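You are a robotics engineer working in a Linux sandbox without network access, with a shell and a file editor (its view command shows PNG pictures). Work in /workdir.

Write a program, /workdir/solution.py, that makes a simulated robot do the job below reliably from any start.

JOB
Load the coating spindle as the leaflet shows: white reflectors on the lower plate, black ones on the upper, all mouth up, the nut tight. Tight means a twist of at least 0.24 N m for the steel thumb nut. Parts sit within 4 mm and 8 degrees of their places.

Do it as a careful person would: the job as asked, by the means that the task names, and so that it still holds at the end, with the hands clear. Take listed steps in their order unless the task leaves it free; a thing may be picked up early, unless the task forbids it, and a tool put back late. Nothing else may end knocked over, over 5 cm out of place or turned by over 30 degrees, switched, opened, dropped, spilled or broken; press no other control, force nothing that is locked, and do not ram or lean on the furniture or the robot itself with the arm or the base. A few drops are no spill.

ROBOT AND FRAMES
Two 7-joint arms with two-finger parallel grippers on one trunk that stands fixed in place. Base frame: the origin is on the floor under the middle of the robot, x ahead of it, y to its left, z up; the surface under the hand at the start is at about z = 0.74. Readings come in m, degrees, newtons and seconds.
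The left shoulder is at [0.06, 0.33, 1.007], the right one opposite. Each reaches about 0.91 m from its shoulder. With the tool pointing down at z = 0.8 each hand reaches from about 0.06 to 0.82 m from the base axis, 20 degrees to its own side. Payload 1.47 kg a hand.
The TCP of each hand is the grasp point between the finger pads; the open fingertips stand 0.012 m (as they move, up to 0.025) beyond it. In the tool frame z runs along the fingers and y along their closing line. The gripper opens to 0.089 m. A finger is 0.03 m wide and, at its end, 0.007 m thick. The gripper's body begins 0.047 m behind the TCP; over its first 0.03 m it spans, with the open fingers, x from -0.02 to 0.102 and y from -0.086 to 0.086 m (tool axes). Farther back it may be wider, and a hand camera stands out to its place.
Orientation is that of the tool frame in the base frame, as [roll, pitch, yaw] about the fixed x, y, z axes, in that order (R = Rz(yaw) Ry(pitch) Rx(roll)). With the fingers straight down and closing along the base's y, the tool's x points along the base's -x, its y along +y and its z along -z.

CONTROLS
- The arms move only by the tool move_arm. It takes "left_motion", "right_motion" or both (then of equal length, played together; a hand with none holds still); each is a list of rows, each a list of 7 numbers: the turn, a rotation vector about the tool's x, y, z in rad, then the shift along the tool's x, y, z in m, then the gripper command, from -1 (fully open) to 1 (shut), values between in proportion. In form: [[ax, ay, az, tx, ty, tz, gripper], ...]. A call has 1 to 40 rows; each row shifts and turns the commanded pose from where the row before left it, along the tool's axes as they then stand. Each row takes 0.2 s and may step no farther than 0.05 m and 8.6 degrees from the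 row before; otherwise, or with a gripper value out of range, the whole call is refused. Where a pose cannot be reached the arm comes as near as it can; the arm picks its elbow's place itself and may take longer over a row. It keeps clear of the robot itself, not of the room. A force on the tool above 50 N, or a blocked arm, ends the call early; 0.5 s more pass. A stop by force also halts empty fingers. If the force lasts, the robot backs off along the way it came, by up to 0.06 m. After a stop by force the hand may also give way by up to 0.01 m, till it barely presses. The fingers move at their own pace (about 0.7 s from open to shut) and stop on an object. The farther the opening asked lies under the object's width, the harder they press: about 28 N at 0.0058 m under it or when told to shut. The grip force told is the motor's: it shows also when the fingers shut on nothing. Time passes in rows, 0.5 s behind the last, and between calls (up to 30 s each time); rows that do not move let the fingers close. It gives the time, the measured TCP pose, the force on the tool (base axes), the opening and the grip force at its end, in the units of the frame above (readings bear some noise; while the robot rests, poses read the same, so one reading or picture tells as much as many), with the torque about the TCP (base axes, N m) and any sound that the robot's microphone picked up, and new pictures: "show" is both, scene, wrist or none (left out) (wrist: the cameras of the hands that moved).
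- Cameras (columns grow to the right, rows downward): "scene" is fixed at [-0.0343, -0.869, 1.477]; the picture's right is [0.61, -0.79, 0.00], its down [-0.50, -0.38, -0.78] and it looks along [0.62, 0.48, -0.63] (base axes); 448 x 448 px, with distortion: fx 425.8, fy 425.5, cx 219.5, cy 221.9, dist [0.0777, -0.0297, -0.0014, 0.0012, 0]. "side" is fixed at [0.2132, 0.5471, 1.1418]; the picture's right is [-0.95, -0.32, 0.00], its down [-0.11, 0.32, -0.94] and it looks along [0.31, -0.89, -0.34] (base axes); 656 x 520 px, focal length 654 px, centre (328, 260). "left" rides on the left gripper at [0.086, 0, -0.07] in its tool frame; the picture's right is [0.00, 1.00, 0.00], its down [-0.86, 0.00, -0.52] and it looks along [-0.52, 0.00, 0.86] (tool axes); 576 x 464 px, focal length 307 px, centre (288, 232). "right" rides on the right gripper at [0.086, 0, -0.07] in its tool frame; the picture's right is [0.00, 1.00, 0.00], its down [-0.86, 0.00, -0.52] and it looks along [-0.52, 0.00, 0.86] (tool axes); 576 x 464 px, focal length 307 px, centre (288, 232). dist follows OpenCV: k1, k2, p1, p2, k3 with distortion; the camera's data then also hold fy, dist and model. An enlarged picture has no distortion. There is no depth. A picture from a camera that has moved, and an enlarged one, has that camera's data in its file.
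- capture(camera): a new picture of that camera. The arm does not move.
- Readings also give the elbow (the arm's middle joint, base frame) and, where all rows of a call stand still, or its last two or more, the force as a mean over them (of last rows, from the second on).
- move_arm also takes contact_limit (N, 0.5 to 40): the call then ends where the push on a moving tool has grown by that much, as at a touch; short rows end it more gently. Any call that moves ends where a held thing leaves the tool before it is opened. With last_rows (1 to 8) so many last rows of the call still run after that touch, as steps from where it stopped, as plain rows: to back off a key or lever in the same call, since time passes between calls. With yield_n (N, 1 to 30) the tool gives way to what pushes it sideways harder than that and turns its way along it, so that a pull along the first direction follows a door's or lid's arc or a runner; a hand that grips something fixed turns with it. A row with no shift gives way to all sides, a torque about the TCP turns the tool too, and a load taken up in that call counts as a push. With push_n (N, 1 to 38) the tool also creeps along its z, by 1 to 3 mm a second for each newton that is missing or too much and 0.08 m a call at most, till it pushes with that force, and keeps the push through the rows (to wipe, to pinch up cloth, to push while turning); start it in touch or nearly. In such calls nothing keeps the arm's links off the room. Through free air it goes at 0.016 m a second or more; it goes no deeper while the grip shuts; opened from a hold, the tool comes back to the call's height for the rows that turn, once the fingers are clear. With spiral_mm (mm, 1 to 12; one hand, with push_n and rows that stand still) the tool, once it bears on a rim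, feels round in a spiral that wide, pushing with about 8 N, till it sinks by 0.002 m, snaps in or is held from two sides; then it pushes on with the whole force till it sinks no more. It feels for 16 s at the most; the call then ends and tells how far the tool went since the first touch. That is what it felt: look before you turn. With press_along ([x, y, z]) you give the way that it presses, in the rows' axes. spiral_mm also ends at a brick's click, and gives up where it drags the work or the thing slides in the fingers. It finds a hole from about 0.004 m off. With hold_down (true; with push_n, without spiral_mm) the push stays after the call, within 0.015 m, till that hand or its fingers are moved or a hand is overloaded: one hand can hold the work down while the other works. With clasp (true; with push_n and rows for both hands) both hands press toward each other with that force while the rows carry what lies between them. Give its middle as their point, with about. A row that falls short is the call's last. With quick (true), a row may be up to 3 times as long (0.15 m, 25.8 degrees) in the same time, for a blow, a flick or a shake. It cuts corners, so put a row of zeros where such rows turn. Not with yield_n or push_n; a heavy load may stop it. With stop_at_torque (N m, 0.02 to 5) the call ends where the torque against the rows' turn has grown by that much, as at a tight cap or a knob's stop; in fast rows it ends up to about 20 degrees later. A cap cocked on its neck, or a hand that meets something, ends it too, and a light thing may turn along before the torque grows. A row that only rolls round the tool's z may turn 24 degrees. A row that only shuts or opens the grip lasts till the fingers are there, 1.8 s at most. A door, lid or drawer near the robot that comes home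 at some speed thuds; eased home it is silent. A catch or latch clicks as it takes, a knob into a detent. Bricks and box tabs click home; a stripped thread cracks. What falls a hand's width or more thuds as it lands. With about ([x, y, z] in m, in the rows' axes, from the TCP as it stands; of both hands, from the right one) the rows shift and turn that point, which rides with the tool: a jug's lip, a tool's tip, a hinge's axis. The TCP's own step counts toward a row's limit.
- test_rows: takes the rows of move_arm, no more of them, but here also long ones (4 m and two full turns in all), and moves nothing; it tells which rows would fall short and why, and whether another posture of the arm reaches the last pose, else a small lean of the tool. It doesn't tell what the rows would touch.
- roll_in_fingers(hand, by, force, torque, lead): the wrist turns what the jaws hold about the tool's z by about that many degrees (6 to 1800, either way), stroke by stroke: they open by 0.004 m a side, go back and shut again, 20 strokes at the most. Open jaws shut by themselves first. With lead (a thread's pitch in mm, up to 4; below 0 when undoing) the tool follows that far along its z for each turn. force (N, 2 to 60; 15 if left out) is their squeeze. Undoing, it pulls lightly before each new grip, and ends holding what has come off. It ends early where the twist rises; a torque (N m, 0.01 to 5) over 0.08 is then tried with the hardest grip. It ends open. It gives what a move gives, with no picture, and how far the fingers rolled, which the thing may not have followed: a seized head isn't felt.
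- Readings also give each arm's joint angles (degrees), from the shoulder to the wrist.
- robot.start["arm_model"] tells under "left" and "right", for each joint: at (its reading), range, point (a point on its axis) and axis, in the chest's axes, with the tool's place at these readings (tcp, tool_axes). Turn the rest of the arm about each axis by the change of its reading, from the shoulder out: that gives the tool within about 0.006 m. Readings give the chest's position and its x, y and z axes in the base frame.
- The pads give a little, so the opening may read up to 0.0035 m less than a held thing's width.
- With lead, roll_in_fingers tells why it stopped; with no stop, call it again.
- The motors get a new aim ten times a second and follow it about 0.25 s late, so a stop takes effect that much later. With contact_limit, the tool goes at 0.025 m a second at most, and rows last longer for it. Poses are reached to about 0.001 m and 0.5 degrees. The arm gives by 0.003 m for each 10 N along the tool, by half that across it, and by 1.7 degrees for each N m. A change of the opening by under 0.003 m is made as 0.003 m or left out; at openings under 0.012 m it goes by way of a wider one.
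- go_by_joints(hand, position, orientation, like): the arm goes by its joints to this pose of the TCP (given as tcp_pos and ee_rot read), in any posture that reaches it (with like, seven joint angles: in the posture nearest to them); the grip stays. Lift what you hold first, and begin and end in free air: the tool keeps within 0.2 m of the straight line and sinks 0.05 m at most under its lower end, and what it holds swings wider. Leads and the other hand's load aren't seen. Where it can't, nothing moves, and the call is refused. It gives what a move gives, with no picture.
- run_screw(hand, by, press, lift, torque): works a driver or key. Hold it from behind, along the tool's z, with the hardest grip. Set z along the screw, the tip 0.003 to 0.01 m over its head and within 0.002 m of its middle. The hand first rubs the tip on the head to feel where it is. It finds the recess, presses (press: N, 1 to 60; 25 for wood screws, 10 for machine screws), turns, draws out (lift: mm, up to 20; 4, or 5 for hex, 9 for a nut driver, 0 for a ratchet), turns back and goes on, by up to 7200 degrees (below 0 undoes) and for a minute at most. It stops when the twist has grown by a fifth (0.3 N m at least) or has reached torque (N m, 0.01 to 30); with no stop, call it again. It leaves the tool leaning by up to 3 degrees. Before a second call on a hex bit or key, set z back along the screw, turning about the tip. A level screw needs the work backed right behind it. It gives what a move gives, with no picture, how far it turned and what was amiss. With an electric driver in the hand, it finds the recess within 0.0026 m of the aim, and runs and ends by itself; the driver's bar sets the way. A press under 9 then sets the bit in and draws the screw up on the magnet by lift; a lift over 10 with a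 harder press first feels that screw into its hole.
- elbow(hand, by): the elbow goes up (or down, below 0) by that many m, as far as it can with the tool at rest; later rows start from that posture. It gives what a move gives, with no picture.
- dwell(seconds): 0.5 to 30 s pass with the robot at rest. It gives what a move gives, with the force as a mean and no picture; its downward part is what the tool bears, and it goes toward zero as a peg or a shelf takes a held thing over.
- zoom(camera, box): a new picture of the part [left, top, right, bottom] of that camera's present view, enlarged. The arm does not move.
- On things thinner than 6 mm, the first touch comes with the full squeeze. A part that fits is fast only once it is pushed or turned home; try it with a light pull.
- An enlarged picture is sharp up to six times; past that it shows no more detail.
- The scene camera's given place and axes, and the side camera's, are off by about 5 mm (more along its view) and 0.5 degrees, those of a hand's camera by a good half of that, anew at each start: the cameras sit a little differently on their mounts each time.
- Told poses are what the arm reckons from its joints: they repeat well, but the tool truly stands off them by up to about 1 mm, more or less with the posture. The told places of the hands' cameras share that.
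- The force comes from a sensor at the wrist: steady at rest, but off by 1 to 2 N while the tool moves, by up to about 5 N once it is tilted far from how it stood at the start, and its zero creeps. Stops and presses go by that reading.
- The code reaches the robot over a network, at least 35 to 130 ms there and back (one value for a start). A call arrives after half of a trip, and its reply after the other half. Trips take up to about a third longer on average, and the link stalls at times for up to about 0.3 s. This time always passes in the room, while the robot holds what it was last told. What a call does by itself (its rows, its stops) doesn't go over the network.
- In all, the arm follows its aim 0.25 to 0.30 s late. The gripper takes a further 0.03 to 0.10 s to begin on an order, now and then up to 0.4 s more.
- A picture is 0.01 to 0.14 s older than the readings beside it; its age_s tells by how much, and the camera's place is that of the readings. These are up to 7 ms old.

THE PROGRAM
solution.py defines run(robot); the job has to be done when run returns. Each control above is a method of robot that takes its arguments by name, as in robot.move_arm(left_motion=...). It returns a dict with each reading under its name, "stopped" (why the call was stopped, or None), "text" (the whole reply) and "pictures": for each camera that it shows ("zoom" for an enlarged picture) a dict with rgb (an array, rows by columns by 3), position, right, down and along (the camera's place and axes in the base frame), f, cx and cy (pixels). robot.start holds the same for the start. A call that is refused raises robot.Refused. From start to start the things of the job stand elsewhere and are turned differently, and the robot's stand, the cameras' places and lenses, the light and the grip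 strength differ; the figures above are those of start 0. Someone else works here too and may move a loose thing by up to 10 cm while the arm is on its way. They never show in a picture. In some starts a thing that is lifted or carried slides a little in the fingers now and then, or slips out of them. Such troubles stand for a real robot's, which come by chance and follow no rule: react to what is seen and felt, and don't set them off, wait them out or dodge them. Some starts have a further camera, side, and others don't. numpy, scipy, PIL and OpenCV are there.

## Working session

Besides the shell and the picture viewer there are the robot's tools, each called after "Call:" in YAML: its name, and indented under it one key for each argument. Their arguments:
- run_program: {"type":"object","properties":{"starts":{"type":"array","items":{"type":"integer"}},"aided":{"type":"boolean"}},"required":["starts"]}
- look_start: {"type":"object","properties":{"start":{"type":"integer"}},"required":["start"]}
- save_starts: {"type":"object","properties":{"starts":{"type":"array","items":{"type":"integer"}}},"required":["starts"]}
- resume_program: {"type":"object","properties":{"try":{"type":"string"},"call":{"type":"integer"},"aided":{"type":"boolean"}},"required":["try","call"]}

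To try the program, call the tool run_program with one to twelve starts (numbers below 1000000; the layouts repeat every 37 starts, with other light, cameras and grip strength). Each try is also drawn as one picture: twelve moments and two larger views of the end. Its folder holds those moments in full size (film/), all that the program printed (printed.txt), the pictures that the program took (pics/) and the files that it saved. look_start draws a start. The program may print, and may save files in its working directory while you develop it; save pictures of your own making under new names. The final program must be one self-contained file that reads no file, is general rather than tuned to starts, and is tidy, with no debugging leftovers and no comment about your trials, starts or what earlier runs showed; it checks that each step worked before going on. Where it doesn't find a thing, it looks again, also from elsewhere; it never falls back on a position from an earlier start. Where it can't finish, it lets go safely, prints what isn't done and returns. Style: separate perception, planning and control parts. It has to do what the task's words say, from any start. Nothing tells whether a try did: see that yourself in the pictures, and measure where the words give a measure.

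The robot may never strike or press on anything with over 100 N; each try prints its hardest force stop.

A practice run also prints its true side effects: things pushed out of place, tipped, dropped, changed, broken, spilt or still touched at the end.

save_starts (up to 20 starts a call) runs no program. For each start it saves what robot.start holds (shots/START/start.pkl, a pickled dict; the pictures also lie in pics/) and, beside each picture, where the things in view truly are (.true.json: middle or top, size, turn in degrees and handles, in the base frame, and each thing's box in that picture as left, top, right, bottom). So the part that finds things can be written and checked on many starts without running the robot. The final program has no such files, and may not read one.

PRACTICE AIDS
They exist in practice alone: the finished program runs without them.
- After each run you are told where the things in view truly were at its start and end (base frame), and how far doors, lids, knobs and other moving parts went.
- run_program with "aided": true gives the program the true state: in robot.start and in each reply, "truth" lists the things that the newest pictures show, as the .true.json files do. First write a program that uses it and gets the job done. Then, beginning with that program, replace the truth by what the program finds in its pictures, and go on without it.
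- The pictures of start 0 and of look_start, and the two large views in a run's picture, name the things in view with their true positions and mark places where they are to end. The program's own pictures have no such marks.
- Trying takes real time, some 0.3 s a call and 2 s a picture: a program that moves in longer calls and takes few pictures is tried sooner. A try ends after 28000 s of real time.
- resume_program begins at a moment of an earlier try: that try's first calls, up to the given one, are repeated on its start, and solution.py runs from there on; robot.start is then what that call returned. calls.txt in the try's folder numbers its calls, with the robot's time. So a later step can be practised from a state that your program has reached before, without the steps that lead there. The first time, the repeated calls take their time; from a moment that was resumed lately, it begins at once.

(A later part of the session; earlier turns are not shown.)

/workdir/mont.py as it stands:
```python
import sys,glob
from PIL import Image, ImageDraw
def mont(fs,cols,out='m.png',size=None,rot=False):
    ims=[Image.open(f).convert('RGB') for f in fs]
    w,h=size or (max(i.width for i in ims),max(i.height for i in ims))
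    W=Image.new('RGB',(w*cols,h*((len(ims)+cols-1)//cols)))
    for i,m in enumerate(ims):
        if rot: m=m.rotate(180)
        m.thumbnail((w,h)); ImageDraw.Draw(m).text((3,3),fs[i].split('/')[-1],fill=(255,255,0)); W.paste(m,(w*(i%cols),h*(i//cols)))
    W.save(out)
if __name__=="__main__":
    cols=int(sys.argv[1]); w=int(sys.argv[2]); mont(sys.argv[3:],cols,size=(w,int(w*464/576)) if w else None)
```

```bash
cd /workdir && cat src/d_plan.py
```

```text
TILTS = np.array([0.0, 15, 25, 35, 44, 52, 60])
RELEASE_TILTS = np.arange(-35.0, 61, 5)
HEADINGS = np.arange(-180.0, 180, 5)
HOVER = 0.06
LINK_RADIUS = 0.06
ELBOW_AHEAD, WRIST_AHEAD = -0.08, 0.14  # of the shoulder, at least: the room behind the robot isn't seen


@lru_cache(maxsize=None)
def hand_points(*openings):
    """Points all over the hand at these openings, but for its back and its inside; in the tool frame."""
    boxes, points = np.unique(np.vstack([hand_boxes(opening) for opening in openings]), axis=0), []
    for low, high in boxes:
        x, y, z = (np.linspace(a, b, int((b - a) / (9 * MM)) + 2) for a, b in zip(low, high))
        faces = (x, y, z[-1:]), (x[[0, -1]], y, z[:-1]), (x[1:-1], y[[0, -1]], z[:-1])
        points += [np.stack(np.meshgrid(*face), -1).reshape(-1, 3) for face in faces]
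    points = np.vstack(points)
    inside = ((points[:, None] > boxes[:, 0] + MM / 2) & (points[:, None] < boxes[:, 1] - MM / 2)).all(2).any(1)
    return points[~inside]


def hand_room(width):
    """The same while the fingers shut on, or let go of, a thing of that width."""
    return hand_points(width, width + CLEARANCE)


def part_points(part):
    """Points on the two ends of a cylinder round the part."""
    radii, heights = np.arange(part.kind.shape.radius / MM, 0, -9), (0, part.kind.shape.height / MM)
    return part.pose.apply(np.vstack([circle(radius, z)[0][::2] for radius in radii for z in heights]) * MM)


def way_up(pose):
    """The steepest way along the finger pads, per metre of height: open fingers come and go by it."""
    way = UP - pose.R[2, 1] * pose.R[:, 1]
    return way / way[2]


def grip_place(kind, place, heading, tilt):
    """Where the TCP stands to hold an upright part, with the fingers' lowest corner as low as it may go."""
    floor, rise = np.array(kind.grip) * MM
    sin, cos, tip = np.sin(np.radians(tilt)), np.cos(np.radians(tilt)), fingertip(kind.width)
    corner_behind = np.minimum(np.maximum(15 * cos - 10 * sin, 3) * MM, rise * cos / np.maximum(sin, 1e-6))
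    ahead, up = 15 * MM * cos - tip * sin - corner_behind, floor + 15 * MM * sin + tip * cos
    return place + ahead[..., None] * toward(heading) + up[..., None] * UP


def grip_pose(kind, place, heading, tilt):
    return Frame(grip_place(kind, place, heading, tilt), tool_axes(heading, tilt))


def holding_pose(kind, in_hand, seat, like):
    """The tool's pose, turned as little as may be from a like one, that stands the held part on its seat."""
    yaw = (like @ in_hand).yaw
    if kind is PLATE:
        yaw -= wrap(yaw - seat.yaw, 90)
    return Frame(seat.p, turn("z", yaw)) @ in_hand.inverse()


def releases(kind, width, in_hand):
    """For each tilt of the hand, how poor a way it is to let the part go over the table, and the TCP's height then.

    The best is one from which the part falls upright; next come those that leave it least tipped.
    """
    ups = tool_axes(0, RELEASE_TILTS)[:, 2]
    lean = np.degrees(np.arccos(np.clip(ups @ in_hand.R[:, 2], -1, 1)))
    part_depth = kind.shape.depth(lean) - ups @ in_hand.p
    height = np.maximum(part_depth, 2 * MM - (hand_room(width) @ ups.T).min(0))
    lean = np.minimum(lean, 180 - lean) if kind.reversible else lean
    costs = [np.where(np.abs(lean - rest) < slant, 12 * rank + 4 * ((lean - rest) / slant) ** 2, np.inf)
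             for rank, (rest, slant) in enumerate(kind.rests)]
    drop = (height - part_depth) / MM
    return np.min(costs, axis=0) + np.where(drop < 8, drop / 2, np.inf) + (RELEASE_TILTS / 45) ** 2, height


def pad_grips(width, heading, tilts, point):
    """Poses of the tool in which the point lies between the pads: near their middle, their ends or their corners."""
    for tilt, aside, deep in product(tilts, (0, -7, 7, -11, 11, -13.5, 13.5), (13, 8, 4, 2, 0, -2)):
        R = tool_axes(heading, tilt)
        yield Frame(point - R @ [aside * MM, 0, fingertip(width) - deep * MM], R)


def pad_margins(width, pose, points):
    """How far inside the pads' edges the points lie, in millimetres."""
    x, _, z = pose.local(points).T
    return np.minimum(15 * MM - np.abs(x), fingertip(width) - z) / MM


@lru_cache(maxsize=None)
def wall_grips(kind):
    """Grips on the part's wall from above, the side and below, in the part's frame: places, axes and costs."""
    wall, grips = np.arange(kind.band[1], kind.band[2] + 0.1, 0.5)[:, None] * MM * UP, []
    for pose in pad_grips(kind.width, 0, range(-175, 181, 5), kind.pinch):
        hold = np.sort(pad_margins(kind.width, pose, wall))[-8]
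        x, y, z = pose.apply(hand_room(kind.width)).T / MM
        clear = not any(((np.hypot(x - cx, y - cy) < radius - 0.5) & (z > -2) & (z < top + 1.5)).any()
                        for cx, cy, radius, top in kind.columns)
        if hold > 0.8 and clear:
            grips.append((pose.p, pose.R, 0.7 * max(7 - hold, 0) + releases(kind, kind.width, pose.inverse())[0].min()))
    return [np.array(each) for each in zip(*grips)]


def stray_grips(part):
    """Sets of grips on a part that lies anyhow, each with its width, places, axes and costs.

    First come those on its wall, which may right it; then those right across it, which only serve to move it.
    """
    places, axes, costs = wall_grips(part.kind)
    spins = part.pose.R @ turn("z", np.arange(0, 360, 10))
    yield (part.kind.width, (part.pose.p + places @ spins.swapaxes(1, 2)).reshape(-1, 3),
           (spins[:, None] @ axes).reshape(-1, 3, 3), np.tile(costs, len(spins)))
    skin = part.pose.apply(np.vstack([circle(r, z)[0] for r, z in part.kind.shape.section / MM]) * MM)
    for swing, side in product((0, 15, -15, 30, -30), (0, 180)):
        line = toward(bearing(part.pose.R[:, 2]) + swing + side)
        across = skin @ line
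        ends = np.array([skin[across > across.max() - MM].mean(0), skin[across < across.min() + MM].mean(0)])
        width, lower = round(np.ptp(across), 3), ends[ends[:, 2].argmin()]
        if np.linalg.norm(ends[0] - ends[1]) < 1.1 * width and width + CLEARANCE < FULL_OPENING:
            midway = lower + (ends.mean(0) - lower) @ line * line
            poses = list(pad_grips(width, bearing(line) - 90, range(-30, 61, 10), midway))
            holds = np.array([pad_margins(width, pose, ends).min() for pose in poses])
            yield (width, np.array([pose.p for pose in poses]), np.array([pose.R for pose in poses]),
                   np.where(holds > 0.8, 0.7 * np.maximum(7 - holds, 0), np.inf))


def upper_hull(heights):
    """The lowest profile without dips that lies on or above the heights."""
    steps, corners = np.arange(len(heights)), [0]
    while corners[-1] < steps[-1]:
        i = corners[-1]
        corners.append(i + 1 + np.argmax((heights[i + 1:] - heights[i]) / (steps[i + 1:] - i)))
    return np.interp(steps, corners, heights[corners])


@dataclass
class Transfer:
    """Takes a part with one grip from the tool's pose pick to place: to its seat, or else to the table."""
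    part: Part
    width: float
    pick: Frame
    place: Frame
    cost: float
    seat: Frame = None


@dataclass
class Route:
    """Tool poses close after one another, with the arm's postures and the points that ride with the tool."""
    p: np.ndarray
    R: np.ndarray
    q: np.ndarray
    points: np.ndarray

    @property
    def top(self):
        return self.p[:, 2].max()

    def pose(self, i):
        return Frame(self.p[i], self.R[i])


class Planner:
    """Chooses grips and routes for one arm."""

    def __init__(self, kinematics):
        self.kinematics = kinematics

    def link_lift(self, scene, q):
        """How far the forearm and the wrist must rise in these postures to be clear."""
        p, R, _, joints = self.kinematics.forward(q)
        elbow, wrist, palm = joints[:, 3], joints[:, 5], p - 0.17 * R[:, :, 2]
        links = np.vstack([np.linspace(elbow, wrist, 9), np.linspace(wrist, palm, 4)]).swapaxes(0, 1)
        return np.maximum(scene.lift(links, LINK_RADIUS), scene.table + LINK_RADIUS - links[..., 2].min(1))

    def postures(self, scene, p, R):
        """The postures for these poses, whether they are reached, and how far the links must rise to be clear."""
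        q, reached = self.kinematics.upright(p, R)
        ahead = self.kinematics.forward(q)[3][..., 0] - self.kinematics.shoulder[0]
        in_front = (ahead[:, 3] > ELBOW_AHEAD) & (ahead[:, 5] > WRIST_AHEAD)
        return q, reached & in_front, self.link_lift(scene, q)

    def has_room(self, scene, pose, width):
        """Whether the hand reaches the pose and has room to come there and take or leave a thing of that width."""
        _, reached, lift = self.postures(scene, pose.p[None], pose.R[None])
        points = pose.apply(hand_room(width))
        way = np.linspace(points, points + HOVER * way_up(pose), 8)
        return reached[0] and lift[0] < 0 and scene.lift(way, 1.5 * MM).max() < 0 and points[:, 2].min() > scene.table

    def pose_costs(self, scene, width, p, R):
        """How awkward it is to take or leave such a thing in each of these poses; infinite where it can't be."""
        q, reached, lift = self.postures(scene, p, R)
        q_above, reached_above = self.kinematics.upright(p + (HOVER + 0.02) * UP, R)
        able = np.flatnonzero(reached & reached_above & (lift < 0) & (np.abs(q - q_above).max(1) < 0.7))
        costs = np.full(len(p), np.inf)
        if len(able):
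            points = p[able, None] + hand_room(width) @ R[able].swapaxes(1, 2)
            tight = [scene.lift(points, margin * MM) > 0 for margin in (2.5, 6, 12)]
            slack = np.minimum(self.kinematics.slack(q[able]), self.kinematics.slack(q_above[able]))
            straight_wrist = np.degrees(np.minimum(np.abs(q[able, 5]), np.abs(q_above[able, 5])))
            costs[able] = (np.where(tight[0], np.inf, 4 * tight[1] + 1.5 * tight[2]) + np.abs(q[able, 6]) / 2
                           + np.maximum(20 - slack, 0) / 5 + np.maximum(18 - straight_wrist, 0) / 3)
        for failed in scene.failed_grips:
            costs += 3 * ((np.linalg.norm(p - failed.p, axis=1) < 0.025) & ((R * failed.R).sum((1, 2)) > 2.8))
        return costs

    def grip_costs(self, scene, kind, place, turned=0.0):
        """The same for a part that stands upright at that place, for each tilt and heading."""
        tilt, heading = (grid.ravel() for grid in np.meshgrid(TILTS, HEADINGS + turned, indexing="ij"))
        costs = self.pose_costs(scene, kind.width, grip_place(kind, place, heading, tilt), tool_axes(heading, tilt))
        return costs.reshape(len(TILTS), len(HEADINGS))

    def transfer(self, scene, part, to, loads):
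        """The best way to carry a standing part to that pose, with the hand's tilt kept; or None."""
        kind, others, keyed = part.kind, scene.changed(without=[part]), loads and part.kind is PLATE
        turned = to.yaw - part.pose.yaw if keyed else 0.0
        picks, places = self.grip_costs(others, kind, part.pose.p), self.grip_costs(others, kind, to.p, turned)
        costs = picks[:, :, None] + places[:, None, :] + (TILTS[:, None, None] / 25) ** 2
        if keyed:
            costs[:, (HEADINGS[:, None] - HEADINGS) % 90 != 0] = np.inf
        if loads and kind is NUT:
            costs[1:] = np.inf
        for _ in range(12):
            tilt, first, last = np.unravel_index(costs.argmin(), costs.shape)
            if np.isinf(costs.min()):
                break
            pick = grip_pose(kind, part.pose.p, HEADINGS[first], TILTS[tilt])
            place = grip_pose(kind, to.p, HEADINGS[last] + turned, TILTS[tilt])
            if self.route(others, Hand(pick, kind.width, part), place):
                return Transfer(part, kind.width, pick, place, costs.min(), to if loads else None)
            costs[tilt, max(first - 4, 0):first + 5, max(last - 4, 0):last + 5] += 3
        return None

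    def free_spots(self, scene, part, room):
        """Places of the table well within reach and away from the spindle, nearest to the part first.

        Those that have that much room round them come before the others.
        """
        out, swing = np.meshgrid(np.arange(0.38, 0.63, 0.03), np.arange(-50, 51, 3))
        spots = self.kinematics.shoulder + out.reshape(-1, 1) * toward(swing.ravel())
        spots[:, 2] = scene.table
        radius, others = part.kind.shape.radius, scene.changed(without=[part])
        free = (others.ground(spots, max(radius + 0.02, 0.055)) == 0) & (spots[:, 0] > 0.33 + radius)
        for place in [scene.spindle.pose.p] + scene.blocked + [stray.middle for stray in others.strays()]:
            free &= np.linalg.norm((spots - place)[:, :2], axis=1) > radius + 0.15
        costs = np.linalg.norm(spots - part.middle, axis=1) + 0.4 * (others.ground(spots, room) > 0)
        return spots[free][np.argsort(costs[free])]

    def set_aside(self, scene, part):
        """The best way to take a standing part to a place where it is easy to take again, or None."""
        for spot in self.free_spots(scene, part, 0.0)[:12]:
            move = part.distance(spot) > 0.03 and self.transfer(scene, part, Frame(spot), loads=False)
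            if move:
                return move
        return None

    def way_out(self, scene, hand):
        """The best way to put down the part that the hand holds, upright if that can be; or None.

        A part that can only be laid on its side is laid with its top toward the arm, where it is easy to right.
        """
        part, width, in_hand = hand.held, round(hand.opening, 3), hand.pose.inverse() @ hand.held.pose
        costs, heights = releases(part.kind, width, in_hand)
        choices = [i for i in np.argsort(costs)[:4] if np.isfinite(costs[i])]
        for i, spot in product(choices, self.free_spots(scene, part, 0.085)[:32:4]):
            R = tool_axes(HEADINGS, RELEASE_TILTS[i])
            p = spot + heights[i] * UP - R @ in_hand.apply(part.kind.shape.middle) * [1, 1, 0]
            facing_away = R @ in_hand.R[:, 2] @ toward(bearing(spot - self.kinematics.shoulder))
            awkward = self.pose_costs(scene, width, p, R) + 2 * facing_away * (not part.kind.reversible)
            place = Frame(p[awkward.argmin()], R[awkward.argmin()])
            if np.isfinite(awkward.min()) and self.route(scene, hand, place):
                return Transfer(part, width, hand.pose, place, costs[i] + awkward.min())
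        return None

    def best_grips(self, scene, width, p, R, costs):
        """Those of the grips for which the hand has room, roughly the best first."""
        slant, roll = np.degrees(np.arccos(np.clip(-R[:, 2, 2], -1, 1))), np.degrees(np.abs(R[:, 2, 1]))
        costs = costs + (slant / 45) ** 2 + (roll / 18) ** 2
        boxes = np.vstack([hand_boxes(width), hand_boxes(width + CLEARANCE)])
        lowest = p[:, 2] + (R[:, 2] @ boxes.mean(1).T - np.abs(R[:, 2]) @ np.ptp(boxes, axis=1).T / 2).min(1)
        able = np.flatnonzero((slant < 62) & (roll < 35) & (lowest > scene.table + 1.4 * MM) & np.isfinite(costs))
        able = able[np.argsort(costs[able])]
        for some in np.array_split(able, len(able) // 600 + 1) if len(able) else ():
            totals = costs[some] + self.pose_costs(scene, width, p[some], R[some])
            picks = (Frame(p[some[i]], R[some[i]]) for i in np.argsort(totals)[:np.isfinite(totals).sum()])
            yield from islice((pick for pick in picks if self.has_room(scene, pick, width)), 3)

    def rescue(self, scene, part):
        """The best way to take a part that lies tipped or on other things, and to put it on the table; or None."""
        others = scene.changed(without=[part])
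        moves = (self.way_out(others, Hand(pick, width, part))
                 for width, *grips in stray_grips(part) for pick in self.best_grips(others, width, *grips))
        return next(filter(None, moves), None)

    def tidy_up(self, scene):
        """The transfer that rescues a stray part, or else takes the nearest part out of the way of that."""
        strays = scene.strays()
        gaps = {part: min(part.distance(stray.middle) - part.kind.shape.radius for stray in strays)
                for part in scene.changed(without=strays).loose + scene.open_tier()}
        moves = chain((self.rescue(scene, part) for part in strays),
                      (self.set_aside(scene, part) for part in sorted(gaps, key=gaps.get) if gaps[part] < 0.12))
        return next(filter(None, moves), None)

    def next_move(self, scene):
        """The transfer that makes room, or loads the next part, or else brings such a part to a better place."""
        kind, seats = scene.open_seats()
        parts = [part for part in scene.loose if part.kind is kind]
        for moves in ((self.set_aside(scene, part) for part in self.hemmed_in(scene)),
                      (self.transfer(scene, part, seats[0], loads=True) for part in parts),
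                      (self.set_aside(scene, part) for part in parts)):
            if moves := [move for move in moves if move]:
                return min(moves, key=lambda move: move.cost + 10 * move.part.distance(scene.spindle.pose.p))
        return None

    def hemmed_in(self, scene):
        """The loose parts that would be in the way of the load, or out of reach beside it when their turn comes."""
        parts, later = [], scene
        while len(later.loaded) < len(STEPS):
            kind, seats = later.open_seats()
            if all(step[0] is not kind for step in STEPS[len(later.loaded) + 1:]):
                for part in later.loose:
                    gap = part.distance(scene.spindle.pose.p) - part.kind.shape.radius
                    if part.kind is kind and gap < 0.2:
                        costs = self.grip_costs(later.changed(without=[part]), kind, part.pose.p)
                        if gap < 0.086 or not np.isfinite(costs).any():
                            parts.append(part)
                later = later.changed(without=[part for part in later.loose if part.kind is kind])
            later = later.changed(loaded=[Part(kind, seats[0])])
        return parts

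    def viewing_pose(self, scene, camera_at, stand, subject):
        """A pose in which the camera looks straight down from the stand and shows the subject's points; or None.

        The hand keeps as near as it can to the stand's heading.
        """
        x, y, heading = stand
        R = tool_axes(heading + np.array([0, 45, -45, 90, -90, 135, -135]), 30)
        p = np.array([x, y, scene.table + 0.35]) - R @ camera_at(ORIGIN).pose.p
        _, reached, lift = self.postures(scene, p, R)
        clear = scene.lift(p[:, None] + hand_points(FULL_OPENING) @ R.swapaxes(1, 2), 0.015) < 0
        poses = (Frame(p[i], R[i]) for i in np.flatnonzero(reached & clear & (lift < 0)))
        return next((pose for pose in poses if camera_at(pose).shows(subject).all()), None)

    def sighting_pose(self, scene, camera_at, entry, mark, target):
        """A pose a little behind and above the entry from which the mark shows past the held part, or None."""
        back = -toward(attitude(entry.R)[0])
        steps = sorted(((out, up) for out in np.arange(0, 0.1, 0.01) for up in (0.015, 0.03, 0.045, 0.06)),
                       key=lambda step: np.hypot(*step))
        rim = target.apply(circle(mark.points[:, 0].max() / MM + 3, mark.height / MM)[0] * MM)
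        for out, up in steps:
            camera = camera_at(entry.shifted(out * back + up * UP))
            hand = camera.hand
            if camera.shows(rim).all() and not scene.hides(rim, camera.pose.p).any():
                points = np.vstack([hand.pose.apply(hand_points(round(hand.opening, 3))), part_points(hand.held)])
                way = np.linspace(points, points - out * back, 6)
                _, reached, lift = self.postures(scene, hand.pose.p[None], hand.pose.R[None])
                if reached[0] and lift[0] < 0 and scene.lift(way, 3 * MM).max() < 0:
                    return hand.pose
        return None

    def polar(self, pose):
        """Distance and bearing from the shoulder, height, heading against that bearing, tilt and roll."""
        out, (heading, tilt, roll) = pose.p - self.kinematics.shoulder, attitude(pose.R)
        return np.array([np.hypot(*out[:2]), bearing(out), pose.p[2], wrap(heading - bearing(out)), tilt, roll])

    def tracks(self, first, last):
        """Ways from one set of polar values to another: the direct one, then detours."""
        yield [first, last]
        tilt, middle = min(first[4], last[4]), (first + last) / 2
        if abs(first[4] - last[4]) > 6:
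            tilt = np.clip(tilt, 0, 25)
        for out in (0.66, 0.55, 0.75):
            for swing in (middle[3], last[3], first[3]):
                yield [first, np.r_[out, middle[1:3], swing, tilt, 0], last]
            yield [first, np.r_[out, first[1:4], tilt, 0], np.r_[out, last[1:4], tilt, 0], last]

    def route(self, scene, hand, goal, wound=0.0):
        """Poses that lead the hand up, over all that stands in the way, and to above the goal; or None.

        wound tells which way round the last joint stands when the camera faces the robot.
        """
        first, last = self.polar(hand.pose), self.polar(goal)
        first[3] = wound + wrap(first[3] - wound)
        points = hand_points(round(hand.opening, 3))
        if hand.held:
            points = np.vstack([points, hand.pose.local(part_points(hand.held))])
        for margin in (0.02, 0.05):
            best = None
            for stops in self.tracks(first, last):
                route = self.lifted_track(scene, stops, points, margin)
                if route and (best is None or route.top < best.top - 0.01):
                    best = route
                if best and best.top < max(first[2], last[2], scene.table + 0.2 + margin) + 0.01:
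                    break
            if best:
                return best
        return None

    def lifted_track(self, scene, stops, points, margin):
        """The poses along a track, each as high as it needs to be; None if the arm can't follow them."""
        counts = np.abs(np.diff(stops, axis=0) / [0.012, 1, 0.03, 4, 4, 4]).max(1).astype(int) + 1
        track = np.vstack([np.linspace(a, b, n, endpoint=False) for a, b, n in zip(stops, stops[1:], counts)] + stops[-1:])
        p = self.kinematics.shoulder + track[:, :1] * toward(track[:, 1])
        p[:, 2], R = track[:, 2], tool_axes(track[:, 1] + track[:, 3], track[:, 4], track[:, 5])
        lift = scene.lift_over_all(p[:, None] + points @ R.swapaxes(1, 2), margin)
        for _ in range(3):
            p[:, 2] = upper_hull(p[:, 2] + np.maximum(lift, 0))
            q, reached, lift = self.postures(scene, p, R)
            lift = np.where(lift > 0, lift + 0.01, 0)
            if not lift.any():
                reached[0] = True
                route = Route(p[reached], R[reached], q[reached], points)
                return route if reached[-1] and self.can_follow(scene, route) else None
        return None

    def can_follow(self, scene, route):
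        at = 0
        while at is not None and at < len(route.q) - 1:
            at = next(self.leg_ends(scene, route, at, route.q[at]), None)
        return at is not None

    def leg_ends(self, scene, route, first, joints):
        """The poses of the route that an even move of the joints reaches with room to spare, farthest first."""
        levers = np.array([0.8, 0.8, 0.45, 0.6, 0.25, 0.25, 0.12])
        for last in np.unique(np.linspace(first + 1, len(route.q) - 1, 8).round().astype(int))[::-1]:
            count = int(np.linalg.norm(levers * (route.q[last] - joints)) / 0.015) + 3
            q = np.linspace(joints, route.q[last], count)[1:-1]
            p, R, _, _ = self.kinematics.forward(q)
            points = p[:, None] + route.points @ R.swapaxes(1, 2)
            if scene.lift_over_all(points, 0.012).max() < 0 and self.link_lift(scene, q).max() < 0.005:
                yield last
```

```bash
cd /workdir && cat src/e2_lookout.py src/z_debug.py
```

```text
# Where the camera is held to look the table over (x, y, heading), and where when that isn't enough.
SURVEY = [(0.47, -0.62, -130), (0.72, -0.62, -25), (0.74, -0.33, 0), (0.70, -0.04, 25), (0.47, -0.04, 110),
          (0.50, -0.33, 80)]
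SECOND_LOOK = [(0.58, -0.48, -60), (0.58, -0.2, 0), (0.36, -0.33, -100), (0.45, -0.85, -60), (0.66, -0.78, -40),
               (0.80, -0.48, -10), (0.80, -0.18, 10), (0.62, 0.16, 40), (0.40, 0.20, 70)]
# Where it is held to see one place from several sides: how far beyond the place, and how far beside it.
CLOSE_LOOK = [(0.04, 0.13), (0.04, -0.13), (-0.13, 0), (0.13, 0), (-0.08, 0.15), (-0.08, -0.15), (0, 0), (-0.2, 0)]


class Lookout:
    """Carries the hand's camera about, and keeps the scene up to date with what it sees."""

    def __init__(self, arm, scene):
        self.arm, self.scene = arm, scene

    def visits(self, stands, subject=np.zeros((0, 3))):
        """Holds the camera, looking straight down, over each stand that the arm gets to and that shows the subject."""
        arm, scene = self.arm, self.scene
        for stand in stands:
            with suppress(Trouble):
                arm.open_in_free_air(scene, FULL_OPENING)
                if pose := arm.planner.viewing_pose(scene, arm.camera, stand, subject):
                    arm.travel(scene, pose)
                    yield

    def views_from(self, stands):
        for _ in self.visits(stands):
            view = self.arm.look()
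            dbg_view(view, "survey") #DBG
            yield view

    def views_round(self, place, radius=0.05):
        """Enlarged views from three sides, in which the fingers hide nothing within the radius of the place."""
        radial, views = bearing(place - self.arm.kinematics.shoulder), []
        stands = [place + beyond * toward(radial) + beside * toward(radial + 90) for beyond, beside in CLOSE_LOOK]
        subject = place + np.vstack([circle(share * radius / MM, 0)[0] * MM for share in (0.5, 1)])
        for _ in islice(self.visits(((x, y, radial) for x, y, _ in stands), subject), 3):
            views.append(self.arm.zoom(place, radius + 0.065))
            dbg_view(views[-1], "close") #DBG
        return views

    def survey(self):
        """Finds the leaflet, the spindle and the loose parts."""
        scene, views, spindles = self.scene, [], []
        scene.spindle, scene.unseen = None, SHAFT.height
        for view in self.views_from(SURVEY + SECOND_LOOK):
            views.append(view)
            spindles += spot_parts(view, scene, [SPINDLE])
            if len(views) >= len(SURVEY) and spindles:
                scene.leaflet = find_leaflet(views, scene.table)
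                if scene.leaflet:
                    break
        if not spindles:
            raise Trouble("the spindle wasn't found")
        scene.spindle, scene.unseen = max(spindles, key=lambda part: part.score), REFLECTOR.height
        for view in views:
            update_scene(scene, view)
        dbg("survey", [sum(p.kind is k for p in scene.loose) for k in KINDS], "leaflet", scene.leaflet and scene.leaflet.p * 1000, [round(p.score, 2) for p in spindles]) #DBG
        self.measure_spindle()
        for part in scene.loose:
            part.sure = True

    def measure_spindle(self):
        """Sights the shaft from all sides: this gives its place and its turn, and the camera's true mount."""
        arm, scene = self.arm, self.scene
        spindle, yaws = scene.spindle, []
        radial = bearing(spindle.pose.p - arm.kinematics.shoulder)
        for swing, tilt in ((100, 0), (10, 0), (-80, 0), (-20, 35), (55, 15), (-120, 15), (30, 30)):
            arm.mount_error = calibrate([spindle] + scene.loose)
            dbg("   mount", arm.mount_error[:3] * 1000, np.degrees(arm.mount_error[3:]), "spindle", spindle.pose.p * 1000) #DBG
            if len(yaws) == 4:
                spindle.pose = Frame(spindle.pose.p, turn("z", yaws[0] + np.median(wrap(np.array(yaws) - yaws[0], 90))))
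                return
            tip = spindle.pose.p + SHAFT.height * UP
            arm.travel(scene, Frame(tip + 0.045 * UP - 0.02 * toward(radial + swing), tool_axes(radial + swing, tilt)))
            view = arm.look()
            dbg_view(view, "round") #DBG
            update_scene(scene, view)
            view = arm.zoom(tip - 0.02 * UP, 0.035)
            fit = fit_shaft(view, spindle.pose, (4 if yaws else 10) * MM)
            dbg_view(view, "shaft", [(SHAFT, fit.pose, (0, 0, 255))]) #DBG
            dbg("shaft", rel(fit.pose, spindle.pose), fit.score, "yaw", fit.pose.yaw) #DBG
            if fit.score > 0.4:
                spindle.sightings.append(Sighting.of(view, fit.pose.p + SHAFT.height * UP, tip[2]))
                yaws.append(fit.pose.yaw)
        raise Trouble("the spindle's shaft can't be made out")

    def look_over(self, stands):
        """Views from the stands, nearest first; they end early once parts that were missing have all turned up."""
        scene, views, searching = self.scene, [], bool(self.scene.missing())
        for view in self.views_from(sorted(stands, key=lambda stand: np.linalg.norm(stand[:2] - self.arm.pose.p[:2]))):
            update_scene(scene, view)
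            views.append(view)
            if searching and not scene.missing():
                break
        return views

    def search(self, likeness):
        """Looks for the missing parts, which may lie any way up on the table or on the load; tells if all are found."""
        scene, views = self.scene, []
        dbg("SEARCH", [kind.name for kind in scene.missing()]) #DBG
        scene.unseen = SHAFT.height
        for stands, least in ((SURVEY, likeness), (SECOND_LOOK, likeness - 0.04)):
            views += self.look_over(stands) if scene.missing() else []
            hints = [(clearness, place[None], 0.05) for clearness, place in odd_places(views, scene)[:5]]
            hints.append((0.3, scene.spindle.pose.apply(PEGS + 0.05 * UP), 0.085))
            dbg("   hints", [(round(float(a), 2), (b[0][:2] * 1000).round()) for a, b, _ in sorted(hints, key=lambda hint: -hint[0])]) #DBG
            for _, places, radius in sorted(hints, key=lambda hint: -hint[0]):
                if scene.missing():
                    self.identify(self.views_round(places.mean(0), radius), places, scene.missing(), least)
        scene.unseen = REFLECTOR.height
        return not scene.missing()

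    def identify(self, views, places, kinds, least):
        """Notes the part of one of these kinds that the views show near the places; tells if there is one."""
        scene = self.scene
        found = [spot_stray(views, scene, kind, places) for kind in kinds if len(views) > 1]
        part = max(filter(None, found), key=lambda each: each.score, default=None)
        dbg("   identify", np.array(places[0]) * 1000, part and (part.kind.name, part.middle * 1000, round(part.pose.lean), round(bearing(part.pose.R[:, 2])), round(part.score, 2))) #DBG
        if part is None or part.score < least:
            return False
        dbg_view(views[0], "found", [(part.kind.round_shape, part.pose, (0, 0, 255))]) #DBG
        if scene.stands_on_table(part.pose):
            part.pose = fit_upright(views[0], part.kind, np.r_[part.pose.p[:2], scene.table]).pose
        seat = scene.seat_under(part)
        if seat:
            scene.loaded.append(Part(part.kind, seat))
        else:
            scene.loose.append(part)
        return True

    def make_sure(self, part):
        """Looks at a part from three sides to tell how it lies; forgets it if it isn't there."""
        scene, views = self.scene, self.views_round(part.middle)
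        scene.remove(part)
        if self.identify(views, [part.middle], [part.kind], 0.34) or not scene.stands_on_table(part.pose):
            return
        if all(fit_upright(view, part.kind, part.pose.p).score > 0.36 for view in views):
            part.sure = True
            scene.loose.append(part)

    def inspect_tier(self):
        """Measures how the top plate is turned, and forgets the reflectors that aren't on their pegs any more."""
        scene, plate = self.scene, self.scene.top_plate()
        views = self.views_round(plate.pose.p + 0.03 * UP, 0.085)
        if not views:
            return
        pegs = plate.pose.apply(PEGS)
        plate.pose = fit_on_shaft(views, plate.pose)
        dbg("   plate yaw", plate.pose.yaw, (plate.pose.apply(PEGS) - pegs)[0] * 1000) #DBG
        for part in scene.open_tier():
            part.pose = Frame(plate.pose.apply(PEGS[np.argmin([part.distance(peg) for peg in pegs])]))
            if sum(find_seated(view, part.kind, part.pose) is not None for view in views) <= len(views) / 2:
                print(f"A {part.kind.name} isn't seen on its peg any more.")
                dbg("TROUBLE", "off peg", part.kind.name) #DBG
                scene.remove(part)

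    def last_look(self, part):
        """Checks from close by that a standing part is still there; gives how far off its known place it stands."""
        scene, view, known = self.scene, self.arm.look(), part.pose
        fit = fit_upright(view, part.kind, known.p)
        dbg_view(view, "pick " + part.kind.name, [(part.kind.shape, fit.pose, (0, 0, 255))]) #DBG
        dbg("   seen", rel(fit.pose, known), fit.score) #DBG
        if fit.score < 0.33:
            scene.remove(part)
        update_scene(scene, view)
        if part not in scene.parts():
            raise Trouble(f"the {part.kind.name} isn't where it was")
        part.pose = fit.pose
        return fit.pose.p - known.p

    def measure_hold(self):
        """Measures how the part sits in the fingers, which it may have slid in."""
        arm, kind = self.arm, self.arm.kind

        def close_fit(pose):
            view = arm.zoom(pose.apply(0.7 * kind.shape.height * UP), 1.25 * kind.shape.radius + 2 * MM)
            fit = fit_held(view, kind, pose)
            dbg_view(view, "held " + kind.name, [(kind.shape, fit.pose, (0, 0, 255))]) #DBG
            dbg("   held", rel(arm.pose.inverse() @ fit.pose, arm.in_hand), "world", rel(fit.pose, arm.hand().held.pose), fit.score, fit.seen) #DBG
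            return fit

        expected = arm.hand().held.pose
        fit = close_fit(expected)
        if fit.score < 0.5 or np.linalg.norm(fit.pose.p - expected.p) > 3 * MM:
            slid = close_fit(find_held(arm.look(), kind, expected))
            fit = slid if slid.score > fit.score + 0.05 else fit
        if fit.score < 0.33:
            raise Trouble(f"the {kind.name} can't be made out in the fingers")
        arm.in_hand = arm.pose.inverse() @ fit.pose

    def measure_nut(self, nut, seat):
        """Measures how high over its seat the nut stands on the thread."""
        view = self.arm.zoom(nut.pose.p + NUT.shape.height * UP, 0.028)
        fit = fit_on_thread(view, seat)
        dbg_view(view, "nut", [(NUT.shape, fit.pose, (0, 0, 255))]) #DBG
        dbg("   nut", rel(fit.pose, seat)[:3], fit.score) #DBG
        if fit.score < 0.33:
            self.scene.remove(nut)
            raise Trouble("the nut isn't on the thread")
        gap = max(fit.pose.p[2] - seat.p[2], 0)
        nut.pose = seat.shifted(gap * UP)
        return gap


import pickle as _pickle, time as _time
np.set_printoptions(precision=2, suppress=True, linewidth=200)
_LOG = open("log.txt", "w"); _NOW = [0.0, 0]
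def dbg(*a):
    print(f"{_NOW[0]:6.1f} #{_NOW[1]}", *[f"{x:.2f}" if isinstance(x, (float, np.floating)) else x for x in a], file=_LOG, flush=True)
_N = [0]
def dbg_view(view, tag, overlays=()):
    _N[0] += 1
    im = view.rgb[..., ::-1].copy()
    for shape, pose, colour in overlays:
        pts = pose.apply(visible_edges(view, shape, pose)[0])
        for u in view.project(pts): cv2.circle(im, tuple((u * 16).round().astype(int).tolist()), 14, colour, -1, cv2.LINE_AA, 4)
    cv2.imwrite(f"v{_N[0]:03d}_{tag.replace(' ', '_')}.jpg", im)
    _pickle.dump(dict(png=cv2.imencode(".png", view.rgb)[1], told=(view.told.p, view.told.R), pose=(view.pose.p, view.pose.R), f=view.f, centre=view.centre,
                      hand=(view.hand.pose.p, view.hand.pose.R, view.hand.opening), over=[(o[1].p, o[1].R) for o in overlays], truth=_LAST.get('truth')), open(f"v{_N[0]:03d}.pkl", "wb"))
    dbg("   view", _N[0], tag)
def rel(a, b):
    return np.r_[(a.p - b.p) * 1000, np.degrees(Rotation.from_matrix(a.R @ b.R.T).as_rotvec())]
_LAST = {}; _TRUTH = {}
def dbg_reply(arm, reply):
    _NOW[:] = reply.get("t", _NOW[0]), _NOW[1] + 1
    for name in ("ft_force", "grip_force"): _LAST[name] = reply.get(f"{arm.side}_{name}", _LAST.get(name))
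    extra = [l for l in reply.get("text", "").split("\n") if l and not l.startswith(("left_", "right_", "t:", "chest", "right joints", "left joints", "stops so far", "taken", "stopped in row")) and "has an f" not in l or l.startswith("stopped in row") and "as much as was asked" not in l]
    if extra and reply is not arm.robot.start: dbg("   TEXT", [e[:200] for e in extra])
    truth = reply.get("truth")
    _LAST["truth"] = truth
    for t in truth or []:
        c = np.array(t["centre"]); known = _TRUTH.setdefault(t["name"], [])
        if not any(np.abs(c - k).max() < 0.0025 for k in known):
            known.append(c)
            if _NOW[0] > 50 or t["tilt"]: dbg("   TRUTH", t["name"], c * 1000, "yaw", t["yaw"], "tilt", t["tilt"], "from tcp", arm.pose.local(c) * 1000)


def dbg_state(job):
    sc = job.scene
    if not sc.spindle: return
    f = lambda p: (p.kind.name, p.pose.p.round(5).tolist(), Rotation.from_matrix(p.pose.R).as_rotvec().round(5).tolist())
    with open("state.txt", "a") as out:
        print(_NOW[1], repr(dict(spindle=f(sc.spindle), loaded=[f(p) for p in sc.loaded], loose=[f(p) for p in sc.loose], mount=job.arm.mount_error.tolist(),
              leaflet=(sc.leaflet.p.tolist(), sc.leaflet.yaw), order=job.arm.order, held=job.arm.kind and job.arm.kind.name)), file=out)
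def dbg_restore(job, st, call):
    kinds = {k.name: k for k in KINDS}
    g = lambda t: Part(kinds[t[0]], Frame(np.array(t[1]), Rotation.from_rotvec(t[2]).as_matrix()), sure=True)
    sc = job.scene
    sc.spindle, sc.loaded, sc.loose = g(st["spindle"]), [g(t) for t in st["loaded"]], [g(t) for t in st["loose"]]
    sc.leaflet, sc.unseen = Frame(np.array(st["leaflet"][0]), turn("z", st["leaflet"][1])), REFLECTOR.height
    job.arm.mount_error, job.arm.order, job.surveyed = np.array(st["mount"]), st["order"], True
    job.park_idle_arm = lambda: None
    _NOW[1] = call
```

```bash
cd /workdir && cat tr.sh dv.py sub.py && ls runs | tail -30 && grep -n "#32[0-9] " runs/028_start48/log.txt | cut -c1-220 | head -50
```

```text
#!/bin/bash
# tr.sh RUN FROM_CALL TO_CALL : short trace
awk -v a=$2 -v b=$3 '{n=substr($2,2)+0} n>=a && n<=b' runs/$1/log.txt | grep -aE "${4:-PICK|DROP|TROUBLE|TRUTH|identify|SEARCH|hints|seated|GONE|NEW|grasp|view .* (found|close)}" | sed -E 's/ +/ /g; s/np.float64//g; s/array//g; s/ raw//; s/reflector/r./g; s/from tcp.*//' | cut -c1-170
import pickle,glob,sys
for f in "a_geometry a2_shapes a3_parts b_view b2_spot b3_stray c_kin d_plan".split(): exec(open(f'/workdir/src/{f}.py').read())
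dbg=lambda *a:0
np.set_printoptions(precision=2,suppress=True,linewidth=170)
def load(jpg):
    d=pickle.load(open(jpg[:jpg.rindex('/')+5]+'.pkl','rb'))
    R=d['pose'][1]
    v=View(dict(rgb=cv2.imdecode(d['png'],1),right=R[:,0],down=R[:,1],along=R[:,2],position=d['pose'][0],f=d['f'],cx=d['centre'][0]+.5,cy=d['centre'][1]+.5),Hand(Frame(*d['hand'][:2]),d['hand'][2]),np.zeros(6))
    v.told=Frame(*d['told']); v.over=[Frame(*o) for o in d['over']]; v.name=jpg
    return v
def draw(v,shape,pose,k=1.5,gain=True):
    im=v.rgb.astype(np.float32)
    if gain: im=255*(im/np.percentile(im,99)).clip(0,1)**0.7
    im=cv2.resize(im.astype(np.uint8),None,fx=k,fy=k,interpolation=cv2.INTER_CUBIC)[...,::-1].copy()
    for u in v.project(pose.apply(visible_edges(v,shape,pose)[0])):
        cv2.circle(im,tuple((((u+.5)*k-.5)*16).round().astype(int).tolist()),18,(0,0,255),-1,cv2.LINE_AA,4)
    cv2.putText(im,v.name[5:],(3,14),0,0.5,(0,255,255)); return im
def sheet(ims,cols):
    ims=ims+[ims[0]*0]*(-len(ims)%cols)
    cv2.imwrite('/workdir/m.png',np.vstack([np.hstack(ims[i:i+cols]) for i in range(0,len(ims),cols)]))
def refine(views,poses,section,circles,free,zdoubt=0.4,extra=(),reach=0.8):
    """circles: list of [r,z,(cx,cy)]; free: list of (r_free,z_free)"""
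    C=np.array([c[:2] for c in circles],float); poses=list(poses)
    cen=[c[2] if len(c)>2 else [(0,0)] for c in circles]
    def mk(C):
        E=[circle(r,z,cc) for (r,z),cs in zip(C,cen) for cc in cs]; own=np.concatenate([[i]*len(circle(C[i][0],0)[0]) for i,cs in enumerate(cen) for _ in cs])
        return Shape(section,E),own
    for w in (reach,reach*0.6,0.35,0.3):
        sh,own=mk(C); M=[match_edges(v,sh,p,w*MM) for v,p in zip(views,poses)]
        out=np.cross(sh.tangents,UP); n=len(C); fr=np.array(free,float)
        def res(x):
            d=x[:2*n].reshape(n,2)*fr; r=[]
            for i,(m,p) in enumerate(zip(M,poses)):
                pts=m.points+(d[own[m.index],0:1]*out[m.index]+d[own[m.index],1:2]*UP)*MM
                s=x[2*n+5*i:2*n+5*i+5]; q=p.nudged(np.r_[s[:3]*[2,2,zdoubt]*MM,s[3:]*0.004,0])
                r.append(replace(m,points=pts).misses(q)*np.sqrt(m.weights)/0.15)
            return np.r_[np.concatenate(r),x*0.7]
        x=least_squares(res,np.zeros(2*n+5*len(views)),loss='cauchy').x
        C=C+x[:2*n].reshape(n,2)*fr
        for i in range(len(poses)):
            s=x[2*n+5*i:2*n+5*i+5]; poses[i]=poses[i].nudged(np.r_[s[:3]*[2,2,zdoubt]*MM,s[3:]*0.004,0])
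    sh,own=mk(C)
    for i,c in enumerate(C):
        mm=np.concatenate([m.misses(p)[own[m.index]==i] for m,p in zip(M,poses)]) if len(own)==len(out) else []
        print('  circle',c,len(mm),np.median(np.abs(mm)).round(3) if len(mm) else '')
    return sh,poses
def scene_from(run,call=None):
    rows=[l.split(' ',1) for l in open(f'/workdir/runs/{run}/state.txt')]
    st=eval([r for c,r in rows if call is None or int(c)<=call][-1]); kinds={k.name:k for k in KINDS}
    g=lambda t: Part(kinds[t[0]],Frame(np.array(t[1]),Rotation.from_rotvec(t[2]).as_matrix()))
    sc=Scene(0.74); sc.spindle,sc.loaded,sc.loose=g(st['spindle']),[g(t) for t in st['loaded']],[g(t) for t in st['loose']]
    sc.leaflet,sc.unseen=Frame(np.array(st['leaflet'][0]),turn('z',st['leaflet'][1])),0.033
    return sc
def sub(path, old, new):
    s=open(path).read(); assert s.count(old)==1, (path, s.count(old), old); open(path,'w').write(s.replace(old,new))
def between(path, a, b, new):
    s=open(path).read(); i=s.index(a); j=s.index(b,i) if b else len(s); open(path,'w').write(s[:i]+new+s[j:])
024_start29
024_start31
024_start35
024_start5
025_start13
025_start16
025_start25
025_start3
025_start8
026_start13
026_start16
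026_start3
026_start8
027_start13
027_start3
027_start41
027_start46
027_start8
028_start47
028_start48
028_start51
028_start52
028_start55
028_start60
028_start61
028_start63
028_start65
028_start67
028_start69
028_start70
535: 462.9 #320    view 118 close
536: 462.9 #320    travel 17 top 985.81 to [ 415.5  -126.8   985.81] [78.3 30.   0. ]
537: 465.5 #321       leg [ 21. -23.  -2. 143.  34.  49. -80.] [ 0.  0. -0. -0.  0. -0.  0.]
538: 465.5 #322    view 119 close
539: 465.5 #322       stray shield disc 0.75 [536.38 -16.06 747.64] 159.80 33.89 0.49
540: 465.5 #322       stray shield disc 0.69 [534.62 -17.31 747.01] 0.93 152.78 0.53
541: 465.5 #322    identify [535.26 -17.7  747.  ] ('shield disc', array([536.38, -16.06, 747.64]), 160, 34, np.float64(0.62))
542: 465.5 #322    view 120 found
543: 465.5 #322 PICK lot ring [643.3  -88.17 740.  ] lean 0.00 [25. -0.  0.] [15. -0.  0.] loads False 0.03
544: 468.6 #323    travel 20 top 985.70 to [643.3  -88.17 825.9 ] [25. -0.  0.]
545: 471.1 #324       leg [22. 40.  0. 84. -0. 57. -2.] [-0.  0.  0. -1. -0.  0.  0.]
546: 471.1 #325    view 121 pick lot ring
547: 471.1 #325    seen [-0.56 -0.02  0.    0.   -0.    1.23] 0.70
548: 475.2 #327    descend False [ 0.06 -0.21 -0.4 ] [0.1, 0.0, 0.5] 0.00 48.80
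549: 477.0 #328    grasp lot ring w 33.50 27.10 [0.3, 0.1, 0.8]
550: 477.0 #328    travel 8 top 818.63 to [ 656.18 -158.9   802.9 ] [15. -0.  0.]
551: 478.2 #329    TRUTH lot ring [643. -88. 798.] yaw -118.00 tilt 0 from tcp [ 0.53 -0.14 20.7 ]
```

```bash
cd /workdir && sed -n 505,537p runs/028_start48/log.txt | cut -c1-220; ls runs/028_start48/v11[6-9]*jpg runs/028_start48/v120*jpg; python3 mont.py 2 600 runs/028_start48/v117*.jpg runs/028_start48/v118*.jpg runs/028_start48/v119*.jpg runs/028_start48/v120*.jpg
```

```text
 425.6 #306    view 109 seated black reflector
 425.6 #306    seated [0.25 1.35 0.  ] 0.83 0.59 230
 425.6 #306    view 110 seated black reflector
 425.6 #306    seated [ 0.5   0.78 -0.  ] -1.38 0.53 229
 425.6 #306    view 111 seated black reflector
 425.6 #306    seated [0.1  1.35 0.  ] -0.01 0.58 229
 425.6 #306 SEARCH ['shield disc']
 425.6 #306    travel 11 top 986.20 to [ 490.02 -368.03  985.81] [80. 30.  0.]
 429.6 #307       leg [ -15.   -5.   -4.  123.   31.   71. -112.] [ 4. -0. -4.  0. -0. -0.  1.]
 429.6 #308    view 112 survey
 429.6 #308    travel 47 top 985.81 to [ 497.66 -592.06  985.81] [-130.   30.    0.]
 437.0 #309       leg [-16.  15.  -3.  98. -28.  81. 119.] [ 2.  0. -3. -0.  1.  0. -0.]
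 437.0 #310    view 113 survey
 437.0 #310    travel 33 top 986.30 to [ 700.82 -326.77  985.81] [ 0. 30.  0.]
 442.3 #311       leg [ -0.  14.   1. 109.  -2.  28.   1.] [-1. -0.  1.  0. -1.  0.  1.]
 442.3 #312    view 114 survey
 442.3 #312    travel 25 top 985.81 to [ 685.85 -600.52  985.81] [-25.  30.   0.]
 445.6 #313       leg [-23.  21.  -1.  98.  -1.  31.   3.] [ 0. -0. -1.  0.  0. -0. -0.]
 445.6 #314    view 115 survey
 445.6 #314    travel 56 top 986.10 to [480.37 -77.92 985.81] [110.  30.   0.]
 450.6 #315       leg [  12.    3.    7.  114.   32.   68. -106.] [-6.  0.  7. -0. -0.  0.  0.]
 450.6 #316    view 116 survey
 450.6 #316    NEW shield disc [535.26 -17.7  740.  ] 0.43 []
 450.6 #316    hints [(0.3, array([ 650., -400.])), (0.16, array([ 799., -182.])), (0.16, array([ 799., -659.]))]
 450.6 #316    hints [(0.3, array([ 650., -400.])), (0.16, array([ 799., -182.])), (0.16, array([ 799., -659.]))]
 450.6 #316    travel 36 top 985.81 to [459.59 124.01 985.81] [-11.7  30.    0. ]
 458.6 #317       leg [ 58.  17.  -1.  98. -33.  58.  85.] [-0. -0.  0.  0. -0. -0. -0.]
 458.6 #318    view 117 close
 458.6 #318    travel 32 top 986.00 to [ 628.97 -142.1   985.81] [78.3 30.   0. ]
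 462.9 #319       leg [  5.  16.   5. 100.  32.  57. -84.] [-3. -0.  4.  0. -1. -1.  1.]
 462.9 #320    view 118 close
 462.9 #320    travel 17 top 985.81 to [ 415.5  -126.8   985.81] [78.3 30.   0. ]
 465.5 #321       leg [ 21. -23.  -2. 143.  34.  49. -80.] [ 0.  0. -0. -0.  0. -0.  0.]
runs/028_start48/v116_survey.jpg
runs/028_start48/v117_close.jpg
runs/028_start48/v118_close.jpg
runs/028_start48/v119_close.jpg
runs/028_start48/v120_found.jpg
```

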